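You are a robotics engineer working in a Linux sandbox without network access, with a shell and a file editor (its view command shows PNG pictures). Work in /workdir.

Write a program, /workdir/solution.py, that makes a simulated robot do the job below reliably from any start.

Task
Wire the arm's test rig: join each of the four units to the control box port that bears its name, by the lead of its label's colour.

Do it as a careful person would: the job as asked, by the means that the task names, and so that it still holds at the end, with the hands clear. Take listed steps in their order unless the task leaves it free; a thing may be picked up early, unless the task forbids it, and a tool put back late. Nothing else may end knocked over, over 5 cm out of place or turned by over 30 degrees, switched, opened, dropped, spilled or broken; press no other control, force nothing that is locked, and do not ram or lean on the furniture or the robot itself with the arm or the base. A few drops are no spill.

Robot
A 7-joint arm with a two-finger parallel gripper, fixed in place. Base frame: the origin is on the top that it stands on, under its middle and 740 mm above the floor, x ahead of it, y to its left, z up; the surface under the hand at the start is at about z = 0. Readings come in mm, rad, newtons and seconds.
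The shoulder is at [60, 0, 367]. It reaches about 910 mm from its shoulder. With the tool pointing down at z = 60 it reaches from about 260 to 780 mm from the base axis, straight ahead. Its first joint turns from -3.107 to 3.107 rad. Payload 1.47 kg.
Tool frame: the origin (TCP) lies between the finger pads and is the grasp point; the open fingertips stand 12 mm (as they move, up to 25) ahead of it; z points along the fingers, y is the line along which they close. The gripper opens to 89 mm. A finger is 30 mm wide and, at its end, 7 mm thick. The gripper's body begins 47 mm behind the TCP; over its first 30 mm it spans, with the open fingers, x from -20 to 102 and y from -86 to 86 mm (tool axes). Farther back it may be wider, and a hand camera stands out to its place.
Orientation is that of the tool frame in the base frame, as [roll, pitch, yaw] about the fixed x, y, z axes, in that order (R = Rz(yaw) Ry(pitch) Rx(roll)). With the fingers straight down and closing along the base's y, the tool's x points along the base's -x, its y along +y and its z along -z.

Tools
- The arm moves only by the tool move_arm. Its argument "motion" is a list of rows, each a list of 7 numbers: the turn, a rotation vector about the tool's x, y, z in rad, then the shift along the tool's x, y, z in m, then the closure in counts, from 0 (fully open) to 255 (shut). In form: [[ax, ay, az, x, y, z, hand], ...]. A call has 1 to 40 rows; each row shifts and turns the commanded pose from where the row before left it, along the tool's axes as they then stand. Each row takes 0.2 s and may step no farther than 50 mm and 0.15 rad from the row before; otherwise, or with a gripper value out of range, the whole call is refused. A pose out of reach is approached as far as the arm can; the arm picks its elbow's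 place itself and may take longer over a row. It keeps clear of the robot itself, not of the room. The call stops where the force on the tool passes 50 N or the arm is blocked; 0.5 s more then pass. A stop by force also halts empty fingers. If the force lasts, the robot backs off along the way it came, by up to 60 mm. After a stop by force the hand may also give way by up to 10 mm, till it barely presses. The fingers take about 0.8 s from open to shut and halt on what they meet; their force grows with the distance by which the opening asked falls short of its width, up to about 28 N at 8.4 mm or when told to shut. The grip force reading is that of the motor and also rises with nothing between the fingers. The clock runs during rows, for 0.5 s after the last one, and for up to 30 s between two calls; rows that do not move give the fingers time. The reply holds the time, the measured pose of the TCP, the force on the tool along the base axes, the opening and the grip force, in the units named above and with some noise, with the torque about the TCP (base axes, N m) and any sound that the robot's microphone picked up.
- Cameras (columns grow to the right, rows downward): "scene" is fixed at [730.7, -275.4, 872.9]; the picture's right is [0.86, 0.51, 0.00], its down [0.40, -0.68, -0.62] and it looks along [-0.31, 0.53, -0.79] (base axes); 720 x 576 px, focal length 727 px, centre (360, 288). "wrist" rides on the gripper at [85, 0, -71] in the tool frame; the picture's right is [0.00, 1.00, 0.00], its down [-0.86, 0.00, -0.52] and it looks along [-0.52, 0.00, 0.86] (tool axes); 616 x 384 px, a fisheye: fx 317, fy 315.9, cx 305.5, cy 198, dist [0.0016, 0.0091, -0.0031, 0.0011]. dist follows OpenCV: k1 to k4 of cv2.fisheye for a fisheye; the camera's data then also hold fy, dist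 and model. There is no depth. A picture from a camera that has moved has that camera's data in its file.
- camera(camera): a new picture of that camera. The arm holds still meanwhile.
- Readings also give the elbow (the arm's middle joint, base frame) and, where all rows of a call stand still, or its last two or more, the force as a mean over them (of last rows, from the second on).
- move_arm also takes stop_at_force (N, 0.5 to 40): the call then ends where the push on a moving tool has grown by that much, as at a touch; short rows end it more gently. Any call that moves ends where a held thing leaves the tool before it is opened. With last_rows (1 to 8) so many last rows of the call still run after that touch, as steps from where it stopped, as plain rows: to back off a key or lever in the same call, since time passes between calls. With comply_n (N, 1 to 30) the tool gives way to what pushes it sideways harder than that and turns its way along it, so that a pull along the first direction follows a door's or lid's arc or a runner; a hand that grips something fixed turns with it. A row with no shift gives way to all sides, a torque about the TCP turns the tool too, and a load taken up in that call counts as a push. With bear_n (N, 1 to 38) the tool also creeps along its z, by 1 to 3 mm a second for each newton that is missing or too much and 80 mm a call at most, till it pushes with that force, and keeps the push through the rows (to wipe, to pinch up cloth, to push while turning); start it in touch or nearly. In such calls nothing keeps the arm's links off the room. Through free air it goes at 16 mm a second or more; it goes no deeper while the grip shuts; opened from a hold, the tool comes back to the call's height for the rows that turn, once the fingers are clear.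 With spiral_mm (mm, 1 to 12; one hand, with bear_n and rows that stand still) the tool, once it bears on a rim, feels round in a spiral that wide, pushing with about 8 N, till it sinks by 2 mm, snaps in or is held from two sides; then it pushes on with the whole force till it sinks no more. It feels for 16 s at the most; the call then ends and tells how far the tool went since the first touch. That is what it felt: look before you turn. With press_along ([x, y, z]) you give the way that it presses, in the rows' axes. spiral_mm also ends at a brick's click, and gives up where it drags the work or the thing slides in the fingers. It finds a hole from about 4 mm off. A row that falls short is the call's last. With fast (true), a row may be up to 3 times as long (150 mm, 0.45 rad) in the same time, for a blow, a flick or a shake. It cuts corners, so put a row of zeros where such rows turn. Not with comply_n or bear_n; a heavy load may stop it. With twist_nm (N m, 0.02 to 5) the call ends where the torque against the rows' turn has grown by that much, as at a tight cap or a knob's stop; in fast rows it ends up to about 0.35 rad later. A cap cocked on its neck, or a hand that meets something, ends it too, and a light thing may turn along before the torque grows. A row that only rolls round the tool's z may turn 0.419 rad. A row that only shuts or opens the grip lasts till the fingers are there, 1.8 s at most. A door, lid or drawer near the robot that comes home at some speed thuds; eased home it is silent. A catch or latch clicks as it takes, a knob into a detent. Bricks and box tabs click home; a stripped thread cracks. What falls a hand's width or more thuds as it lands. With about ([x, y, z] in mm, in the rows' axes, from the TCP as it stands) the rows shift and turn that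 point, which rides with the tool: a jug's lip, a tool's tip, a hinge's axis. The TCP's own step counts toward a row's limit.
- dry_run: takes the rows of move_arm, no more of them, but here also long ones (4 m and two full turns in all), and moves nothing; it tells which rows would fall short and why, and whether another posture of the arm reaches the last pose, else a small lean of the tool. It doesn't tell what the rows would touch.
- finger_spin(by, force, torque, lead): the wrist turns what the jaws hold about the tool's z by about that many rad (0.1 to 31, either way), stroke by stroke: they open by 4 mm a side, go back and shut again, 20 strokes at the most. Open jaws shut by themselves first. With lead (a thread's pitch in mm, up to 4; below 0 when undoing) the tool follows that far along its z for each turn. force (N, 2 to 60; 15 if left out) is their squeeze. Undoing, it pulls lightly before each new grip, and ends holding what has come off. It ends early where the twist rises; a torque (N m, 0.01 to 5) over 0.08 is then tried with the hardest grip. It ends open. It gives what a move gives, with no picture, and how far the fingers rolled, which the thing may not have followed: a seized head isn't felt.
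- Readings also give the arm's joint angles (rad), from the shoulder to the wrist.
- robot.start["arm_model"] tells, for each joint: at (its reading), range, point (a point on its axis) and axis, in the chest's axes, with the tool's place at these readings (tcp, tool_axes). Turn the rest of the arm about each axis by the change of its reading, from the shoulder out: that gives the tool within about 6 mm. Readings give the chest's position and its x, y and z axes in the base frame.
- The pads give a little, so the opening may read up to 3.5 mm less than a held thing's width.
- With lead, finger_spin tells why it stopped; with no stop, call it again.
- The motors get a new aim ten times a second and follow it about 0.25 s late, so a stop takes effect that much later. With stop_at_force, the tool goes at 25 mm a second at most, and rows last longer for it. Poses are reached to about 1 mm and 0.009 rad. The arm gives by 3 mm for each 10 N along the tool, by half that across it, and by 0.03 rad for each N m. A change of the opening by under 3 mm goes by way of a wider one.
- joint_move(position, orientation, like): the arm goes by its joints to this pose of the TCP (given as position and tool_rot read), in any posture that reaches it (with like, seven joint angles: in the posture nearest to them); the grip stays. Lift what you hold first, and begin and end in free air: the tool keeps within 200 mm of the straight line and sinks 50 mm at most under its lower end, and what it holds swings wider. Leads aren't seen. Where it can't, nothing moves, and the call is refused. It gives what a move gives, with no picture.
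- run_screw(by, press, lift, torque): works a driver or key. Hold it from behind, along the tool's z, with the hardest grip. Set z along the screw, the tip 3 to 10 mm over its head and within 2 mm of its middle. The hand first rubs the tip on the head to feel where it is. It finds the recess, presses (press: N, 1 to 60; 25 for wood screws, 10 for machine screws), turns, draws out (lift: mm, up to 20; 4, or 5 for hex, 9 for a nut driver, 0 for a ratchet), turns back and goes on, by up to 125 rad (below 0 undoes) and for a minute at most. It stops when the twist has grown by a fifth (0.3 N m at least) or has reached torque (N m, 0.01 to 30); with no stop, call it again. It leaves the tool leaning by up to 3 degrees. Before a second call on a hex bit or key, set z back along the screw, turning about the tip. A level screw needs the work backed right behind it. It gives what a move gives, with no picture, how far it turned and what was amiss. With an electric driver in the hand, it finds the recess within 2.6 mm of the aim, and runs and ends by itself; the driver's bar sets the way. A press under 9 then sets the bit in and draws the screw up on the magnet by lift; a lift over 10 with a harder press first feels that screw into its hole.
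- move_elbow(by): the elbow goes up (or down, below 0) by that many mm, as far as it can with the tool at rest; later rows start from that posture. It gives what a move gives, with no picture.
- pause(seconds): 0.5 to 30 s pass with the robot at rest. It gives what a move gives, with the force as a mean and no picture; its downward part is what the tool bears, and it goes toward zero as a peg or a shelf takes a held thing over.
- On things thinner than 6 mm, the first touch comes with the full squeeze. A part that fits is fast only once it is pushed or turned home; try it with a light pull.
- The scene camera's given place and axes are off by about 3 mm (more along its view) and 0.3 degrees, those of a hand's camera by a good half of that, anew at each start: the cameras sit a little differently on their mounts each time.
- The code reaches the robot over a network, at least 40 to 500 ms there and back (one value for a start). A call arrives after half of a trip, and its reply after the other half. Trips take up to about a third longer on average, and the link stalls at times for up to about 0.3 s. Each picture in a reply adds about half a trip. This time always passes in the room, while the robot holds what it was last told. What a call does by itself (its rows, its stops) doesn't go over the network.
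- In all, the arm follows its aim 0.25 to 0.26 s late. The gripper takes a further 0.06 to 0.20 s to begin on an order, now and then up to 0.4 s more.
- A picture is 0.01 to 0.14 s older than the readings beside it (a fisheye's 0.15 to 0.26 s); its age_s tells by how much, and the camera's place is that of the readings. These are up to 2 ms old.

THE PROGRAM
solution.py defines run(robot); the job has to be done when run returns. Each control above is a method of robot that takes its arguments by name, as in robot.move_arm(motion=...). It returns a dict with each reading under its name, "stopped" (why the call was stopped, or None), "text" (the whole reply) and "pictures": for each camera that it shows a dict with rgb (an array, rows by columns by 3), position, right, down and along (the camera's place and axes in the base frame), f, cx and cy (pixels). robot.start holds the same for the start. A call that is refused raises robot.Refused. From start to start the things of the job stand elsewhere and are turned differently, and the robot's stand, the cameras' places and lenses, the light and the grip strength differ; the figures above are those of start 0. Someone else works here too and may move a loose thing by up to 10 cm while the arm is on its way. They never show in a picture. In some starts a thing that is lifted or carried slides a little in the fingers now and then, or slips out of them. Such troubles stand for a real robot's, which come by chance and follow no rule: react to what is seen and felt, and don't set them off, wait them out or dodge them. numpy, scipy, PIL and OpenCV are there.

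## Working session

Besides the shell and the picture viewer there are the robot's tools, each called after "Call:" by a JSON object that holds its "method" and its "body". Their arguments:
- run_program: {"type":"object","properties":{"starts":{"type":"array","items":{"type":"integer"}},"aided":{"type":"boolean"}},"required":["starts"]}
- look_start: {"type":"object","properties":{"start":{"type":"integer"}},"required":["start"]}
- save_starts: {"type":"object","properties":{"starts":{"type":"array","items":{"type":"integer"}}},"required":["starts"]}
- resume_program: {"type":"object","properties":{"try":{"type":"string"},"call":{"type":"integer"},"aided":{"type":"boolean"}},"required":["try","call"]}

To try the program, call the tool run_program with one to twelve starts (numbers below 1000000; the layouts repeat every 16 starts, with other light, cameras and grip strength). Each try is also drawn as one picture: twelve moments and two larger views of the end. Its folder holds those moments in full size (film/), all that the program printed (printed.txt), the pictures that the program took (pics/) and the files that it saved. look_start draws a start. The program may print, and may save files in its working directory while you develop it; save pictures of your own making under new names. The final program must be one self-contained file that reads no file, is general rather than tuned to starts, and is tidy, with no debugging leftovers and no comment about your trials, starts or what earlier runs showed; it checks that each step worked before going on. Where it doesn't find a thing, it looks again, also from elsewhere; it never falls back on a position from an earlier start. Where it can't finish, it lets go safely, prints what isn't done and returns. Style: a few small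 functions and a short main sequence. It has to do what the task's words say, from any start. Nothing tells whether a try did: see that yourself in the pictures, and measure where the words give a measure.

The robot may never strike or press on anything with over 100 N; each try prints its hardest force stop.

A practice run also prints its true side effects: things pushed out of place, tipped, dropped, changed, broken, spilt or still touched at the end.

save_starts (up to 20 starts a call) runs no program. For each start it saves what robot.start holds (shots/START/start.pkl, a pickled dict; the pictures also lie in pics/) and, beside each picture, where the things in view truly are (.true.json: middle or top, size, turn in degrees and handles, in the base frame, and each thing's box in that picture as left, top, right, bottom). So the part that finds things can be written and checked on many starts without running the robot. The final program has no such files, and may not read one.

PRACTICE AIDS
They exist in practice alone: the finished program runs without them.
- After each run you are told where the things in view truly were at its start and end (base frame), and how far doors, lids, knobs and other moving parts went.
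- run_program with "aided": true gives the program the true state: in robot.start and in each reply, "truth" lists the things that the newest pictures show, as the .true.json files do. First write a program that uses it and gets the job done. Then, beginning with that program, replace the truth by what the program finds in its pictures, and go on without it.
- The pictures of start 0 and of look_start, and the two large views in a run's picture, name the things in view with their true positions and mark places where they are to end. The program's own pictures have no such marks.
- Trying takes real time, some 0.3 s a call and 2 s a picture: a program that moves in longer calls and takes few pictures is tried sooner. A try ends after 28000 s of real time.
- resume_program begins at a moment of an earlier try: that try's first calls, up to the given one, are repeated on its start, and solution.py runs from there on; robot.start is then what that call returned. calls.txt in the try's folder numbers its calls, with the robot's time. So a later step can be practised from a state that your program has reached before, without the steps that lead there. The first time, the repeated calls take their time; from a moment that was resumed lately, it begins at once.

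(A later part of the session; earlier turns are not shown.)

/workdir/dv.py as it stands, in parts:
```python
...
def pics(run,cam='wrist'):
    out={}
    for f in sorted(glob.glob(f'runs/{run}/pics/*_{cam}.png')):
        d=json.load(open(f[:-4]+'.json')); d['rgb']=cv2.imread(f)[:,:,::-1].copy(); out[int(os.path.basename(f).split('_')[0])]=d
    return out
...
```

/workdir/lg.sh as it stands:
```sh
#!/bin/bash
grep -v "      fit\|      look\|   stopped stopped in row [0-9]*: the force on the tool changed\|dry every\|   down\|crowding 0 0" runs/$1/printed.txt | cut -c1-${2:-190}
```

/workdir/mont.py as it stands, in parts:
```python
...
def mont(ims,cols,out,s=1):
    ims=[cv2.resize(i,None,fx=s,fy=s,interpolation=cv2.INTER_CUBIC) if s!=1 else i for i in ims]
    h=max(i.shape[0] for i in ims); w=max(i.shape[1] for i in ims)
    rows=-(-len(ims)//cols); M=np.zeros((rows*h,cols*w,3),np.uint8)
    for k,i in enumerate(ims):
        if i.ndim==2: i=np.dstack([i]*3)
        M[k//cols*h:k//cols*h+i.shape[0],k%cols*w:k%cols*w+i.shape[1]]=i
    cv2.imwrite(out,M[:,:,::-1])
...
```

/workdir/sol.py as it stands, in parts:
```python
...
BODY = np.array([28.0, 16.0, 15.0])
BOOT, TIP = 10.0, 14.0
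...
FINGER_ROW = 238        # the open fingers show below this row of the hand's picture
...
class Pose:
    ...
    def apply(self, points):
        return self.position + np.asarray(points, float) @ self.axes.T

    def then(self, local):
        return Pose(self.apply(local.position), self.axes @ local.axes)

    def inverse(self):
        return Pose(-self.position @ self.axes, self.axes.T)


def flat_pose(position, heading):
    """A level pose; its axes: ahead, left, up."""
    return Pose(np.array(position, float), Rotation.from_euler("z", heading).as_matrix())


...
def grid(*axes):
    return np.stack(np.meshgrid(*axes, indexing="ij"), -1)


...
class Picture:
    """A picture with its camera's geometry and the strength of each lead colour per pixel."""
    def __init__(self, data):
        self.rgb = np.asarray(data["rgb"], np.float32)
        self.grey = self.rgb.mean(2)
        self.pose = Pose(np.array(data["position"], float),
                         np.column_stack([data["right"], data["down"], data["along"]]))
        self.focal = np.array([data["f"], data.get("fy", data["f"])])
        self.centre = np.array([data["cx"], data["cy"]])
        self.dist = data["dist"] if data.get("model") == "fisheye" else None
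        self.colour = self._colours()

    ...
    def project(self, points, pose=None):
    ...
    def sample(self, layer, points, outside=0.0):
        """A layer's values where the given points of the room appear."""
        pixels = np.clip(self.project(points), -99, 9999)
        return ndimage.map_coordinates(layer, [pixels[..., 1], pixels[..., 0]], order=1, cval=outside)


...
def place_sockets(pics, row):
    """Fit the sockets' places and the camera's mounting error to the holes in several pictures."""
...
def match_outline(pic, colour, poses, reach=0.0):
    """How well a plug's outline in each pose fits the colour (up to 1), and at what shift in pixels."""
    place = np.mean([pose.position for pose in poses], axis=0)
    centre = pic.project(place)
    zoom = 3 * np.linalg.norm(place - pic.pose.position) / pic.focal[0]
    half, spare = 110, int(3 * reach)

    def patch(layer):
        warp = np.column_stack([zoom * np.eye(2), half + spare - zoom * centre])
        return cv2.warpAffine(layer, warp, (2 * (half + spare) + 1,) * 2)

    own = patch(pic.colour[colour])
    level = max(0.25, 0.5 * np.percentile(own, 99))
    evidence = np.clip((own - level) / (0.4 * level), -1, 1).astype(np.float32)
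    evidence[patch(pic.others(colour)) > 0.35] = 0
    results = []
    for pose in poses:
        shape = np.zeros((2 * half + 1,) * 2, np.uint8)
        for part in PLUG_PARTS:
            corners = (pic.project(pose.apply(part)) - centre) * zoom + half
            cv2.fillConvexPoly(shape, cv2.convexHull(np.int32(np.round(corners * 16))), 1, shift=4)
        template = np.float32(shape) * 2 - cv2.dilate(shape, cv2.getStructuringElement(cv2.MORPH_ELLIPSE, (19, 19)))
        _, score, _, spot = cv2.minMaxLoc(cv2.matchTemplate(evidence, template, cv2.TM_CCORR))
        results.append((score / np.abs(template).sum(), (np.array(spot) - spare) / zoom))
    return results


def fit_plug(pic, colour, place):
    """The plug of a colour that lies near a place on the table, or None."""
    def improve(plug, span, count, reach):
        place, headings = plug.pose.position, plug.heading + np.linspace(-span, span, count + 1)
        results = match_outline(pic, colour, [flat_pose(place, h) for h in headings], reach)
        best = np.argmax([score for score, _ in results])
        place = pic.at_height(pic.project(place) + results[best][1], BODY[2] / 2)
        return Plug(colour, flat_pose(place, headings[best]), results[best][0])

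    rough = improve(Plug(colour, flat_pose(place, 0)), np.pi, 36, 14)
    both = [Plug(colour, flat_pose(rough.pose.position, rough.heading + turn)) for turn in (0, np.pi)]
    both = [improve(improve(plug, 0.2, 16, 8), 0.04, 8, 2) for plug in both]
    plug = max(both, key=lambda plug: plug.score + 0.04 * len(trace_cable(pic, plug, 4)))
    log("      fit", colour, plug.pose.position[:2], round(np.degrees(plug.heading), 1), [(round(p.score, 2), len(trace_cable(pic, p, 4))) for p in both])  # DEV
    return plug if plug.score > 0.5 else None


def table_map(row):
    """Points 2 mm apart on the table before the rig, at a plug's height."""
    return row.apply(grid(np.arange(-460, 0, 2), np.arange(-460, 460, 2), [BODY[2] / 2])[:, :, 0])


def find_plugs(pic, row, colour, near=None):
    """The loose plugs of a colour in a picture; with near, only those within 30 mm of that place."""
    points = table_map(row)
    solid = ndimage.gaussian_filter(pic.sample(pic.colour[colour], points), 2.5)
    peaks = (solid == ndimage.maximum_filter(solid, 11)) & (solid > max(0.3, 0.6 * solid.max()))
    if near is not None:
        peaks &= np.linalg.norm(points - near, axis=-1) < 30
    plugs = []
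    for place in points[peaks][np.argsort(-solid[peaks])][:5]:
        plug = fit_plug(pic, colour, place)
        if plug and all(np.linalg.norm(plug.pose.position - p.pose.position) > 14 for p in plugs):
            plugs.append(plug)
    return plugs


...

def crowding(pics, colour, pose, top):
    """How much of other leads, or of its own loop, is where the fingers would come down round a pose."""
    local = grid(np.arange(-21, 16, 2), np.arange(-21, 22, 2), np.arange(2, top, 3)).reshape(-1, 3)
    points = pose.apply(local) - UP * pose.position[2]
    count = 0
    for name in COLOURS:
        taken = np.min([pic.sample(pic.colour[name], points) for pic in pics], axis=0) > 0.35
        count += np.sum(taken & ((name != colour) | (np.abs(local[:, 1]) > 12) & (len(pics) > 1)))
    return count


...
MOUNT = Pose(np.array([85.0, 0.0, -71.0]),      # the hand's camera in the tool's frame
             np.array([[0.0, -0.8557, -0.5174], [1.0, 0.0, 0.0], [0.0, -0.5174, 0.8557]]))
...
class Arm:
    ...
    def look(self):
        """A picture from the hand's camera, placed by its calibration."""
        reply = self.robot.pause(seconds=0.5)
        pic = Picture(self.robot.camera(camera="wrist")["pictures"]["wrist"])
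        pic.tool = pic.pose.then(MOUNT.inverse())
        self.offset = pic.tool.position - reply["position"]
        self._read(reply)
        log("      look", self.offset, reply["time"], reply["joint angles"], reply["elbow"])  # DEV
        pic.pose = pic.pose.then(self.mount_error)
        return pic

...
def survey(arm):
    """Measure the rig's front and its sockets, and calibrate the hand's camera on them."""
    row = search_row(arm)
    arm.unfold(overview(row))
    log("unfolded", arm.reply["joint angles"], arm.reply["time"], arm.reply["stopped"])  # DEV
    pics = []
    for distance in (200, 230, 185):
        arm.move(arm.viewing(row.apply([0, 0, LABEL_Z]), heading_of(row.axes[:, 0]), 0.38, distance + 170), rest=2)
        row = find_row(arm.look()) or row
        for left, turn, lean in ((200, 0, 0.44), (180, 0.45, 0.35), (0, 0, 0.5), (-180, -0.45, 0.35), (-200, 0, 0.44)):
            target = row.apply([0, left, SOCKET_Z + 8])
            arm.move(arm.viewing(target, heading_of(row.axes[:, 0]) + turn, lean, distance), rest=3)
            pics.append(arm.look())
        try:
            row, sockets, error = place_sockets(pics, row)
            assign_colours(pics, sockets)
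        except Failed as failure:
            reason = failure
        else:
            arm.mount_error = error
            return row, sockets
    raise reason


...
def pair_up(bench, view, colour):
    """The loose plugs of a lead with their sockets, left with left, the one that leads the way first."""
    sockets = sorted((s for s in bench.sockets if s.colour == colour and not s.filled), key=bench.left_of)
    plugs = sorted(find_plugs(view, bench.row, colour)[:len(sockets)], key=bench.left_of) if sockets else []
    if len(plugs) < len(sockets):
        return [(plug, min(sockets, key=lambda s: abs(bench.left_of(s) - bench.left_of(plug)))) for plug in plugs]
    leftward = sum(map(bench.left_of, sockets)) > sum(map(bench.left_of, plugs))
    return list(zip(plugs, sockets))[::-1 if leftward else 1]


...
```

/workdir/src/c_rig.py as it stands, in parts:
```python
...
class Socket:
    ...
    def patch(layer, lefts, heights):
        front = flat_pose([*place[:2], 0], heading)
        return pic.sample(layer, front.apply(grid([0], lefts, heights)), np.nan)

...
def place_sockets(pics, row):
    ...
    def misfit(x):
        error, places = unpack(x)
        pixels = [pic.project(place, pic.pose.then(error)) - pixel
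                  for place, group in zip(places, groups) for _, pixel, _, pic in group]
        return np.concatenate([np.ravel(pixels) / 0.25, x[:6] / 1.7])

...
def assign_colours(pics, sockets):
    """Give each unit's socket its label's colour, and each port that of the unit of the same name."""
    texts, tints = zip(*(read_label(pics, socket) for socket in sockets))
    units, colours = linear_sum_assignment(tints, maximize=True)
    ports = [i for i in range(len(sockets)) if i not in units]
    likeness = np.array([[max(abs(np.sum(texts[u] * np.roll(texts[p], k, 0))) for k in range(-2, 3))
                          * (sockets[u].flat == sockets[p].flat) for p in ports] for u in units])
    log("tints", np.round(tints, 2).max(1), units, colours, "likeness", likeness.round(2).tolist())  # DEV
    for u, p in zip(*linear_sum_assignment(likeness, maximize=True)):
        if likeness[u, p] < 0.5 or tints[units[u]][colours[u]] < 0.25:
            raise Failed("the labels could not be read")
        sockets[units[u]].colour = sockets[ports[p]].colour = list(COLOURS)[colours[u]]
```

```bash
cd /workdir && cat > t7.py <<'E'
from sol import *; from dv import *; import sys
import sol; sol.log=lambda *a:None
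ims=[]
for run,c in (('012_start1',[451.1,335.8]),('012_start2',[448.8,335.1]),('012_start3',[450,335]),('012_start4',[449,335])):
    P=pics(run); ks=sorted(P)[2:7]; ps=[Picture(P[k]) for k in ks]
    row,socks,err=place_sockets(ps,flat_pose([*c,0],np.pi/2))
    for s in socks:
        points = s.pose.apply(grid([0], np.arange(-24, 24.1, 0.25), np.arange(9, 29.1, 0.25))[0])
        pts2=s.pose.apply(grid([0], np.arange(-18.5, 18.6, 0.5), np.arange(14, 24.1, 0.5))[0])
        pic = max(ps, key=lambda p: np.ptp(p.project(pts2)[..., 0]) * (p.project(pts2)[..., 1].max() < FINGER_ROW))
        t=pic.sample(pic.grey,points).T[::-1,::-1]; t=np.uint8(np.clip(t*200/np.percentile(t,98),0,255)); t=np.dstack([t]*3).copy()
        cv2.rectangle(t,(22,20),(170,60),(0,255,0),1); ims.append(t)
mont(ims,8,'v/a.png')
E
python3 t7.py; ./lg.sh 012_start3 | head -70
```

```text
unfolded [0.307, -0.183, -0.264, 2.471, 0.279, 0.85, 1.44] 5.8 None
holes [[-252.3, -252.2], [-162.8, -162.3, -162.0], [-64.6, -63.4, -63.2], [-21.0, -19.6, -19.5, -18.6], [24.0, 24.3, 24.5, 25.2], [68.1, 68.6, 68.8], [166.2, 166.7, 167.5], [255.3, 257.1]] 2
fit [ 0.53 -0.    0.08 -2.29  2.13  0.46] rms 0.13 [450.8 333.3   0. ] 89.97 [[-0.0, -255.0], [-0.0, -165.0], [-0.0, -65.9], [0.0, -21.9], [0.1, 22.1], [-0.0, 66.1], [-0.0, 165.0], [0.0, 255
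tints [0.67 0.85 0.1  0.06 0.09 0.1  0.58 0.66] [0 1 6 7] [3 2 1 0] likeness [[0.0, 0.97, 0.06, 0.0], [0.86, 0.0, 0.0, 0.13], [0.45, 0.0, 0.0, 0.89], [0.0, 0.23, 0.84, 0.0]]
step 37.5 [('red', [355.0, 267.0], 59, 0, 255), ('red', [434.0, 220.0], 61, 0, 22), ('blue', [299.0, 273.0], 109, 0, 66), ('blue', [211.0, 248.0], 111, 0, 165), ('yellow', [653.0, 212.0], 57
  try red [355.33 267.34]
   shut 16.1 27.8 [0.5, 0.6, -0.1]
      held 0.72 [-0.81 -1.63] -0.8 [-5.6   0.   21.98]
   aim [-18.34  -0.3    0.15]
   pushed 17 -0.2 snap [0.16 0.11 0.65] [-0.4, -1.5, -0.9] 16.1 69.1
      seat red 1.0 0.81
step 85.0 [('red', [432.0, 222.0], 44, 0, 22), ('blue', [299.0, 274.0], 110, 0, 66), ('blue', [211.0, 248.0], 111, 0, 165), ('yellow', [653.0, 212.0], 58, 0, -66), ('yellow', [729.0, 163.0],
  try red [432.39 221.99]
   shut 16.1 27.8 [0.4, -0.4, 0.3]
      held 0.76 [ 0.82 -1.63] -0.8 [-5.1   0.   22.04]
   aim [-18.25   0.07   0.53]
   pushed 17 -0.1 snap [0.05 0.18 0.13] [-0.2, -1.9, 0.0] 16.1 122.5
      seat red 1.5 0.82
step 133.3 [('blue', [300.0, 275.0], 112, 0, 165), ('yellow', [653.0, 212.0], 57, 0, -66), ('yellow', [729.0, 163.0], 56, 0, -165), ('green', [582.0, 221.0], 74, 0, -255), ('green', [494.0, 
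  try blue [299.99 274.52]
   shut 15.9 28.0 [0.4, -0.2, 0.7]
      held 0.67 [ 0.   -0.81] -0.4 [-5.5   0.   22.08]
   aim [-17.97  -0.13   0.4 ]
   pushed 17 0.3 snap [-0.27  0.58  0.1 ] [-0.6, -1.0, 0.3] 15.9 166.9
      seat blue 1.5 0.85
step 177.7 [('blue', [263.0, 370.0], -91, 0, 66), ('yellow', [652.0, 211.0], 58, 0, -66), ('yellow', [728.0, 163.0], 56, 0, -165), ('green', [582.0, 221.0], 75, 0, -255), ('green', [493.0, 2
  try blue [263.17 369.94]
  try yellow [652.45 211.08]
   shut 16.1 28.1 [0.3, -0.8, 0.7]
      held 0.83 [0. 0.] 0.0 [-5.75  0.   21.91]
   aim [-18.27  -0.09   0.58]
   pushed 17 0.8 snap [-0.77  0.22  0.38] [0.1, -1.0, -0.6] 16.1 208.8
      seat yellow 0.5 0.83
step 218.8 [('blue', [263.0, 371.0], -91, 0, 66), ('yellow', [726.0, 169.0], 26, 0, -165), ('green', [582.0, 221.0], 75, 0, -255), ('green', [493.0, 237.0], 81, 35, -22)]
  try blue [262.55 370.83]
  try yellow [726.22 169.26]
   shut 16.2 27.8 [-0.3, 1.2, 0.2]
      held 0.84 [0.   0.81] 0.4 [-5.69 -0.   22.4 ]
   aim [-18.41  -0.03   0.81]
   pushed 17 0.5 snap [-0.51  0.28 -0.19] [-1.1, -1.4, -1.0] 16.2 252.6
      seat yellow 1.0 0.82
step 263.4 [('blue', [263.0, 370.0], -91, 0, 66), ('green', [582.0, 221.0], 75, 0, -255), ('green', [493.0, 237.0], 80, 31, -22)]
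  try blue [263.3  370.36]
  try green [582.26 221.1 ]
   shut 16.2 27.7 [-0.7, 0.2, -0.5]
      held 0.77 [0.81 0.  ] 0.0 [-6.23  0.   21.99]
   aim [-17.93   0.29   0.3 ]
   pushed 17 0.6 snap [-0.63 -0.1   0.4 ] [0.5, -1.1, 0.2] 16.2 298.6
      seat green 1.0 0.82
step 309.4 [('blue', [263.0, 370.0], -91, 0, 66), ('green', [496.0, 244.0], 116, 0, -22)]
  try blue [263.36 369.86]
  try green [495.85 244.03]
   shut 16.0 27.2 [0.6, -1.2, 0.0]
      held 0.7 [-0.81  0.  ] 0.0 [-5.85  0.   22.14]
   aim [-17.7   -0.06   0.77]
   pushed 17 1.4 snap [-1.4   0.05  0.17] [0.2, -0.8, 0.5] 16.0 338.8
      seat green 1.5 0.8
step 349.0 [('blue', [263.0, 370.0], -91, 0, 66)]
  try blue [262.81 370.09]
Setback: no plug could be drawn into the open.
step 361.3 [('blue', [284.0, 367.0], -85, 0, 66)]
  try blue [284.29 367.44]
Setback: no plug could be drawn into the open.
step 373.7 []
      seat green 1.5 0.74
      seat yellow 1.5 0.8
      seat yellow 2.0 0.81
      seat green 0.5 0.79
      seat red 1.5 0.77
      seat blue -2.0 -0.24
```

View /workdir/v/a.png

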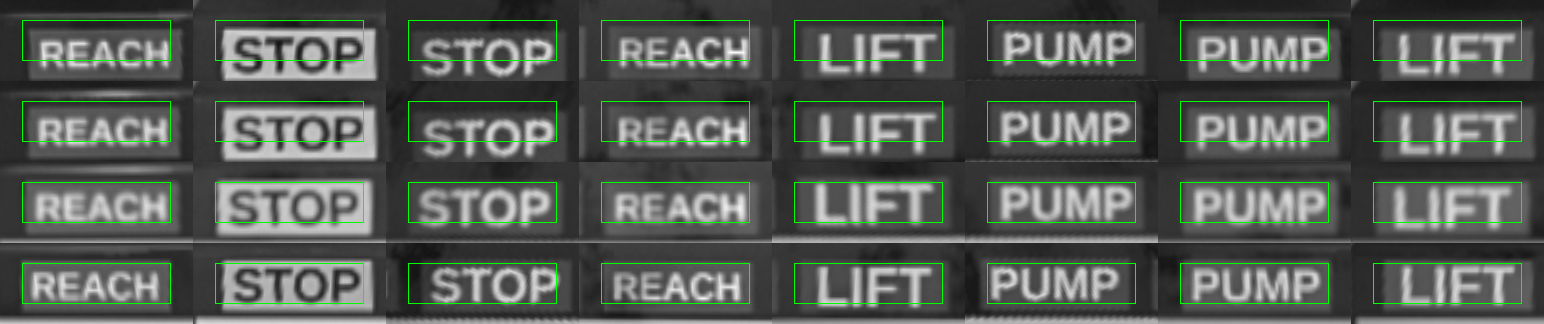

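View /workdir/runs/012_start3/film.png

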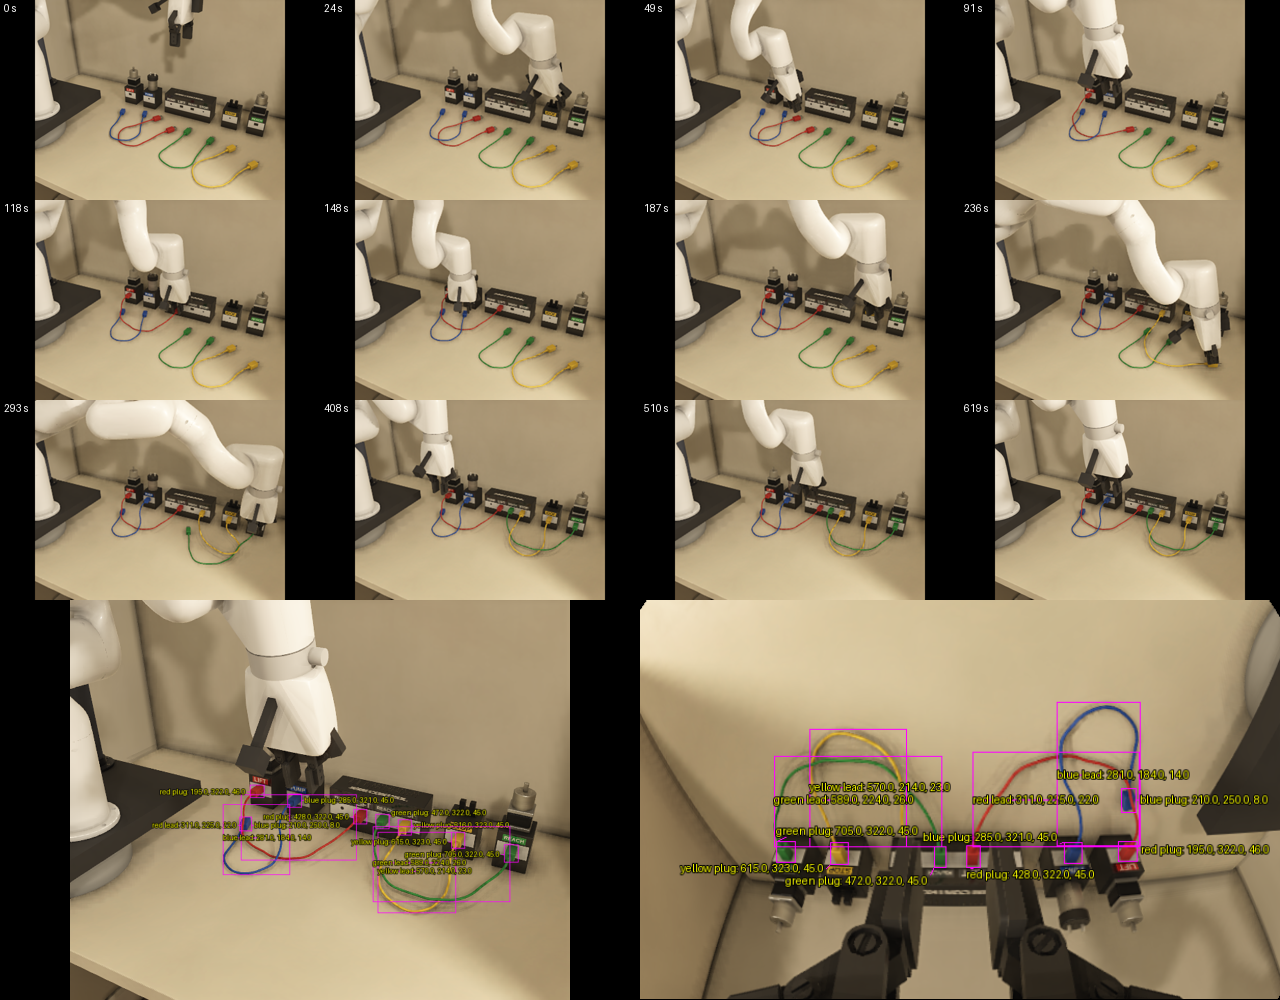

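```bash
cd /workdir && grep -n "look\|fit blue\|^step" runs/012_start3/printed.txt | cut -c1-110 | sed -n 18,40p; python3 - <<'E'
from sol import *; from dv import *
P=pics('012_start3'); ks=sorted(P); print(ks)
ims=[]
for k in (ks[17],ks[-6],ks[-7],ks[-13]):
    p=Picture(P[k]); c=np.int32(p.project([210,250,7.5])); 
    for src in (np.clip(P[k]['rgb']*1.3,0,255).astype(np.uint8),np.uint8(np.dstack([p.colour['red'],p.colour['green'],p.colour['blue']]).clip(0,1)*255)):
        ims.append(cv2.resize(cv2.getRectSubPix(src,(100,100),tuple(map(float,c))),None,fx=4,fy=4,interpolation=cv2.INTER_CUBIC))
mont(ims[::2]+ims[1::2],4,'v/a.png')
E
```

```text
46:step 85.0 [('red', [432.0, 222.0], 44, 0, 22), ('blue', [299.0, 274.0], 110, 0, 66), ('blue', [211.0, 248.0
49:      look [ 0.37 -1.   -0.99] 95.3 [0.469, 0.086, 0.082, 2.63, 0.274, 0.175, 2.653] [129.2, 38.7, 654.0]
51:      look [ 0.01 -1.07 -0.94] 99.8 [0.347, 0.391, 0.237, 2.587, 0.428, -0.089, 2.492] [207.3, 64.1, 616.0]
57:      look [ 0.54 -1.   -0.98] 112.5 [0.202, 0.524, 0.394, 2.356, 0.161, 0.168, 1.95] [240.8, 59.0, 597.6]
62:      look [ 0.4  -1.   -1.15] 127.0 [0.14, 0.349, 0.456, 2.402, 0.243, 0.293, 1.902] [201.2, 42.3, 623.7]
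64:      look [ 0.5  -1.1  -1.15] 133.3 [-0.276, -0.162, 0.286, 2.435, 0.394, 0.901, 1.323] [66.4, 13.7, 665.2
65:      fit blue [299.99 274.52] 111.7 [(0.69, 4), (0.69, 1)]
66:      fit blue [213.96 252.92] -52.0 [(0.32, 0), (0.32, 0)]
71:step 133.3 [('blue', [300.0, 275.0], 112, 0, 165), ('yellow', [653.0, 212.0], 57, 0, -66), ('yellow', [729.
74:      look [ 0.09 -1.29 -1.21] 141.3 [0.12, -0.045, 0.66, 2.695, 0.637, 0.45, 1.403] [86.2, 35.6, 661.2]
75:      fit blue [299.35 274.78] 108.6 [(0.82, 4), (0.73, 0)]
76:      look [ 0.21 -1.13 -0.88] 145.6 [0.171, 0.325, 0.611, 2.683, 0.565, 0.099, 1.436] [187.6, 54.0, 631.5]
77:      fit blue [299.   275.02] 109.4 [(0.82, 4), (0.77, 0)]
82:      look [ 0.24 -1.07 -0.88] 156.9 [0.274, 0.391, 0.665, 2.7, 0.754, -0.106, 1.695] [196.9, 72.9, 621.8]
87:      look [ 0.02 -1.   -1.38] 171.1 [0.407, 0.094, 0.531, 2.749, 0.801, 0.15, 1.719] [114.6, 53.2, 654.7]
89:      look [ 0.24 -1.31 -1.3 ] 177.7 [-0.056, -0.155, 0.075, 2.44, 0.351, 0.885, 1.365] [69.6, 3.2, 666.5]
90:      fit blue [213.33 252.46] -52.3 [(0.35, 0), (0.34, 0)]
91:      fit blue [263.17 369.94] -91.1 [(0.73, 4), (0.74, 4)]
96:step 177.7 [('blue', [263.0, 370.0], -91, 0, 66), ('yellow', [652.0, 211.0], 58, 0, -66), ('yellow', [728.0
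100:      look [ 0.13 -0.9  -1.12] 187.0 [0.239, 0.606, 0.068, 1.787, 0.248, 0.569, 2.22] [263.2, 50.8, 578.5]
102:      look [ 0.46 -0.98 -1.25] 191.4 [0.225, 0.775, 0.091, 1.768, 0.281, 0.421, 2.149] [294.8, 59.0, 538.2
108:      look [ 0.43 -1.08 -1.12] 203.3 [0.269, 0.646, 0.251, 2.059, 0.248, 0.346, 1.803] [267.2, 69.5, 571.9
113:      look [ 0.24 -0.88 -0.84] 212.6 [0.251, 0.503, 0.255, 2.1, 0.237, 0.447, 1.833] [234.5, 59.4, 600.6]
[0, 5, 9, 12, 16, 20, 24, 29, 34, 38, 46, 54, 61, 66, 70, 78, 90, 95, 100, 103, 111, 122, 127, 132, 135, 142, 149, 153, 158, 161, 169, 176, 181, 185, 188, 196, 208, 213, 217, 220, 228, 234, 239, 242, 247, 251, 256, 259, 262, 266, 269, 274, 277, 281, 286, 289, 294, 298, 301, 304, 307, 312, 316, 321, 324, 327, 333, 336, 341, 344, 347, 351, 354, 359, 362, 368, 371, 374, 379, 382, 388, 391, 394, 397, 400, 405, 409, 412, 415, 418]
```

View /workdir/v/a.png

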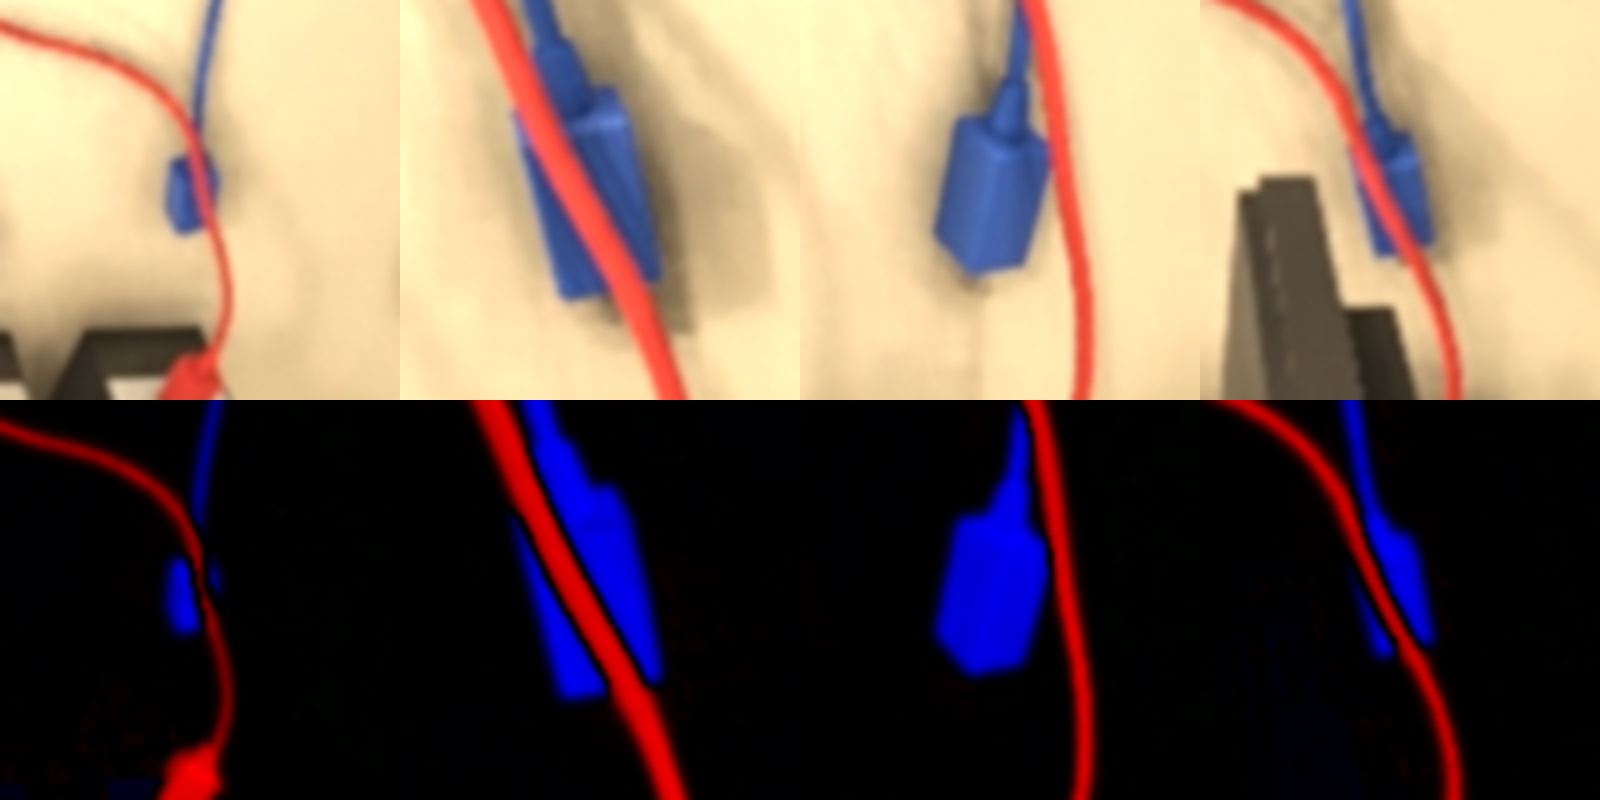

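```bash
cd /workdir && python3 - <<'E'
s=open('src/cc_plugs.py').read()
s=s.replace('''    evidence[patch(pic.others(colour)) > 0.35] = 0
''','''    hidden = (patch(cv2.dilate(pic.others(colour), np.ones((3, 3)))) > 0.3) & (evidence < 0)
    evidence[hidden] = 0
''')
s=s.replace('''        _, score, _, spot = cv2.minMaxLoc(cv2.matchTemplate(evidence, template, cv2.TM_CCORR))
''','''        scores = cv2.matchTemplate(evidence, template, cv2.TM_CCORR)
        scores += cv2.matchTemplate(np.float32(hidden), np.abs(template), cv2.TM_CCORR) / 2
        _, score, _, spot = cv2.minMaxLoc(scores)
''')
a=s.index('def find_plugs'); b=s.index('def crowding')
s=s[:a]+'''def find_plugs(pic, row, colour, count=1, near=None):
    """So many loose plugs of a colour, as far as a picture shows them; with near, within 30 mm of it."""
    points = table_map(row)
    solid = ndimage.gaussian_filter(pic.sample(pic.colour[colour], points), 2.5)
    peaks = (solid == ndimage.maximum_filter(solid, 11)) & (solid > 0.25)
    if near is not None:
        peaks &= np.linalg.norm(points - near, axis=-1) < 30
    plugs = []
    for place in points[peaks][np.argsort(-solid[peaks])][:6]:
        plug = len(plugs) < count and fit_plug(pic, colour, place)
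        if plug and row.inverse().apply(plug.pose.position)[0] < -7 \\
                and all(np.linalg.norm(plug.pose.position - p.pose.position) > 14 for p in plugs):
            plugs.append(plug)
    return plugs


def trace_cable(pic, plug, most=28):
    """Level poses every 8 mm along a plug's cable, each facing the plug."""
    place, heading = plug.pose.apply([-BODY[0] / 2 - BOOT, 0, -3]), plug.heading
    turns = np.linspace(-0.6, 0.6, 25)
    others, poses = pic.others(plug.colour), []
    while len(poses) < most:
        probes = [flat_pose(place, heading + t).apply(np.outer(np.arange(4, 45, 2), [-1, 0, 0])) for t in turns]
        own = pic.sample(pic.colour[plug.colour], probes)
        seen = own[:, :9].mean(1)
        if seen.max() < 0.12 and pic.sample(others, probes)[:, :9].max() > 0.3:
            seen = own[:, 9:].mean(1)       # it passes under another lead
        if seen.max() < 0.12:
            break
        heading += turns[np.argmax(seen - 0.1 * np.abs(turns))]
        place = flat_pose(place, heading).apply([-8, 0, 0])
        poses.append(flat_pose(place, heading))
    return poses


'''+s[b:]
s=s.replace('return plug if plug.score > 0.5 else None','return plug if plug.score > 0.45 else None')
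open('src/cc_plugs.py','w').write(s)

s=open('src/f_act.py').read()
s=s.replace('sorted(find_plugs(view, bench.row, colour)[:len(sockets)], key=bench.left_of) if sockets else []','sorted(find_plugs(view, bench.row, colour, len(sockets)), key=bench.left_of)')
open('src/f_act.py','w').write(s)

s=open('src/b_pic.py').read()
s=s.replace('''        self.pose = Pose(np.array(data["position"], float),
                         np.column_stack([data["right"], data["down"], data["along"]]))
''','''        self.given = Pose(np.array(data["position"], float),
                          np.column_stack([data["right"], data["down"], data["along"]]))
        self.pose = self.given
''')
open('src/b_pic.py','w').write(s)
s=open('src/c_rig.py').read()
s=s.replace('pic.project(place, pic.pose.then(error))','pic.project(place, pic.given.then(error))')
s=s.replace('''    likeness = np.array([[max(abs(np.sum(texts[u] * np.roll(texts[p], k, 0))) for k in range(-2, 3))
''','''    likeness = np.array([[max(abs(np.sum(texts[u] * np.roll(texts[p], k, 0))) for k in range(-3, 4))
''')
open('src/c_rig.py','w').write(s)
s=open('src/e_survey.py').read()
s=s.replace('''            row, sockets, error = place_sockets(pics, row)
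            assign_colours(pics, sockets)
        except Failed as failure:
            reason = failure
        else:
            arm.mount_error = error
            return row, sockets
''','''            row, sockets, arm.mount_error = place_sockets(pics, row)
            for pic in pics:
                pic.pose = pic.given.then(arm.mount_error)
            assign_colours(pics, sockets)
            return row, sockets
        except Failed as failure:
            reason = failure
''')
open('src/e_survey.py','w').write(s)
s=open('src/d_arm.py').read()
s=s.replace('pic.tool = pic.pose.then(MOUNT.inverse())','pic.tool = pic.given.then(MOUNT.inverse())').replace('pic.pose = pic.pose.then(self.mount_error)','pic.pose = pic.given.then(self.mount_error)')
open('src/d_arm.py','w').write(s)
E
python3 build.py dev; cat > t7.py <<'E'
from sol import *; from dv import *; import sys,time
import sol
for run,c in (('012_start1',[451.1,335.8]),('012_start2',[448.8,335.1]),('012_start4',[449,335]),('012_start3',[450,335])):
    P=pics(run); ks=sorted(P); ps=[Picture(P[k]) for k in ks[2:7]]
    row,socks,err=place_sockets(ps,flat_pose([*c,0],np.pi/2))
    for p in ps: p.pose=p.given.then(err)
    assign_colours(ps,socks)
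for k in (ks[17],ks[22],ks[-13],ks[-12],ks[-6]):
    p=Picture(P[k]); p.pose=p.given.then(err); t=time.time(); f=find_plugs(p,row,'blue',2); print(k,time.time()-t,[(q.pose.position,len(trace_cable(p,q))) for q in f])
E
python3 t7.py | cut -c1-220
```

```text
holes [[-258.5, -257.6], [-167.6, -167.5, -167.4], [-68.5, -68.2, -67.6], [-24.5, -24.0, -23.6, -23.1], [19.0, 19.5, 20.2, 21.4], [63.1, 63.5, 63.7], [162.1, 162.3, 162.7], [251.7, 252.4]] 24
fit [ 2.26  2.08 -1.55 -1.32  0.28  0.96] rms 0.12 [451.3 335.7   0. ] 89.98 [[-0.1, -254.9], [-0.0, -164.9], [0.0, -65.9], [0.1, -21.9], [0.1, 22.1], [-0.0, 66.1], [-0.1, 165.0], [-0.0, 254.9]] [133, 19, 19, 129, 131, 3
tints [0.82 0.92 0.09 0.06 0.06 0.09 0.67 0.83] [0 1 6 7] [3 2 1 0] likeness [[0.0, 0.93, 0.1, 0.0], [0.9, 0.0, 0.0, 0.36], [0.35, 0.0, 0.0, 0.95], [0.0, 0.06, 0.98, 0.0]]
holes [[-256.9, -256.6], [-167.3, -166.9, -165.4], [-68.6, -67.6, -67.4], [-24.7, -23.7, -23.3, -21.5], [19.9, 21.0, 21.7, 21.8], [63.8, 65.1, 65.2], [162.5, 163.1, 163.3], [252.4, 252.9]] 24
fit [ 2.25  2.55 -2.32  0.87 -0.18  1.62] rms 0.1 [448.5 335.4   0. ] 90.03 [[0.0, -255.1], [0.0, -165.0], [-0.1, -66.0], [-0.0, -21.9], [0.0, 22.1], [-0.0, 66.1], [-0.0, 165.1], [0.1, 255.1]] [129, 18, 18, 128, 126, 37,
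tints [0.79 0.92 0.07 0.05 0.06 0.07 0.63 0.82] [0 1 6 7] [3 2 1 0] likeness [[0.0, 0.98, 0.1, 0.0], [0.95, 0.0, 0.0, 0.38], [0.36, 0.0, 0.0, 0.98], [0.0, 0.09, 0.97, 0.0]]
holes [[-255.4, -255.1], [-167.6, -166.8, -162.6], [-71.1, -70.0, -66.0], [-28.2, -27.0, -23.0, -18.3], [16.0, 19.8, 24.4, 24.7], [62.8, 67.2, 67.5], [159.4, 163.3, 164.0], [250.6, 251.7]] 24
fit [ 1.36 -0.41 -4.48 -1.44 -0.48 -0.85] rms 0.12 [449.6 335.6   0. ] 89.96 [[-0.0, -255.0], [0.0, -165.0], [0.0, -65.9], [-0.0, -21.9], [-0.0, 22.1], [-0.1, 66.0], [-0.1, 165.0], [0.1, 255.0]] [123, 18, 18, 120, 122, 3
tints [0.76 0.85 0.1  0.05 0.06 0.09 0.67 0.81] [0 1 6 7] [3 2 1 0] likeness [[0.0, 0.97, 0.04, 0.0], [0.98, 0.0, 0.0, 0.36], [0.36, 0.0, 0.0, 0.98], [0.0, 0.08, 0.96, 0.0]]
holes [[-260.0, -258.0], [-169.9, -167.8, -166.8], [-69.2, -66.8, -66.7], [-26.1, -24.5, -22.4, -22.2], [16.5, 18.6, 20.1, 22.5], [61.5, 63.2, 64.6], [162.2, 163.2, 164.5], [253.5, 253.8]] 24
fit [ 0.51 -0.02  0.05 -2.36  2.22  0.5 ] rms 0.12 [450.8 333.4   0. ] 89.97 [[0.1, -255.0], [-0.0, -165.0], [-0.0, -65.9], [0.0, -21.9], [0.0, 22.1], [-0.1, 66.1], [-0.0, 165.0], [0.1, 255.0]] [128, 17, 17, 125, 127, 36
tints [0.71 0.86 0.1  0.06 0.09 0.1  0.62 0.72] [0 1 6 7] [3 2 1 0] likeness [[0.0, 0.97, 0.05, 0.0], [0.95, 0.0, 0.0, 0.32], [0.39, 0.0, 0.0, 0.98], [0.0, 0.11, 0.98, 0.0]]
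      fit blue [299.83 275.02] 111.7 [(0.69, 4), (0.69, 1)]
      fit blue [211.24 250.21] 115.7 [(0.51, 4), (0.49, 0)]
95 2.2559831142425537 [(array([299.83, 275.02,   7.5 ]), 28), (array([211.24, 250.21,   7.5 ]), 28)]
      fit blue [210.61 250.66] 115.2 [(0.51, 4), (0.5, 0)]
      fit blue [263.12 369.95] -91.1 [(0.73, 4), (0.74, 4)]
127 2.2449660301208496 [(array([210.61, 250.66,   7.5 ]), 28)]
      fit blue [211.81 247.35] 109.1 [(0.62, 4), (0.62, 0)]
      fit blue [287.7 368.4] 96.0 [(0.7, 4), (0.69, 4)]
374 2.046515464782715 [(array([211.81, 247.35,   7.5 ]), 28)]
      fit blue [211.01 249.66] 114.3 [(0.51, 4), (0.49, 0)]
      fit blue [263.23 369.77] -90.0 [(0.71, 4), (0.72, 4)]
379 1.88995361328125 [(array([211.01, 249.66,   7.5 ]), 28)]
      fit blue [210.96 248.3 ] 108.3 [(0.7, 2), (0.65, 0)]
      fit blue [300.71 366.89] 98.0 [(0.69, 4), (0.65, 4)]
      fit blue [302.56 296.81] 90.9 [(-0.01, 4), (-0.03, 4)]
400 2.96537709236145 [(array([210.96, 248.3 ,   7.5 ]), 2)]
```

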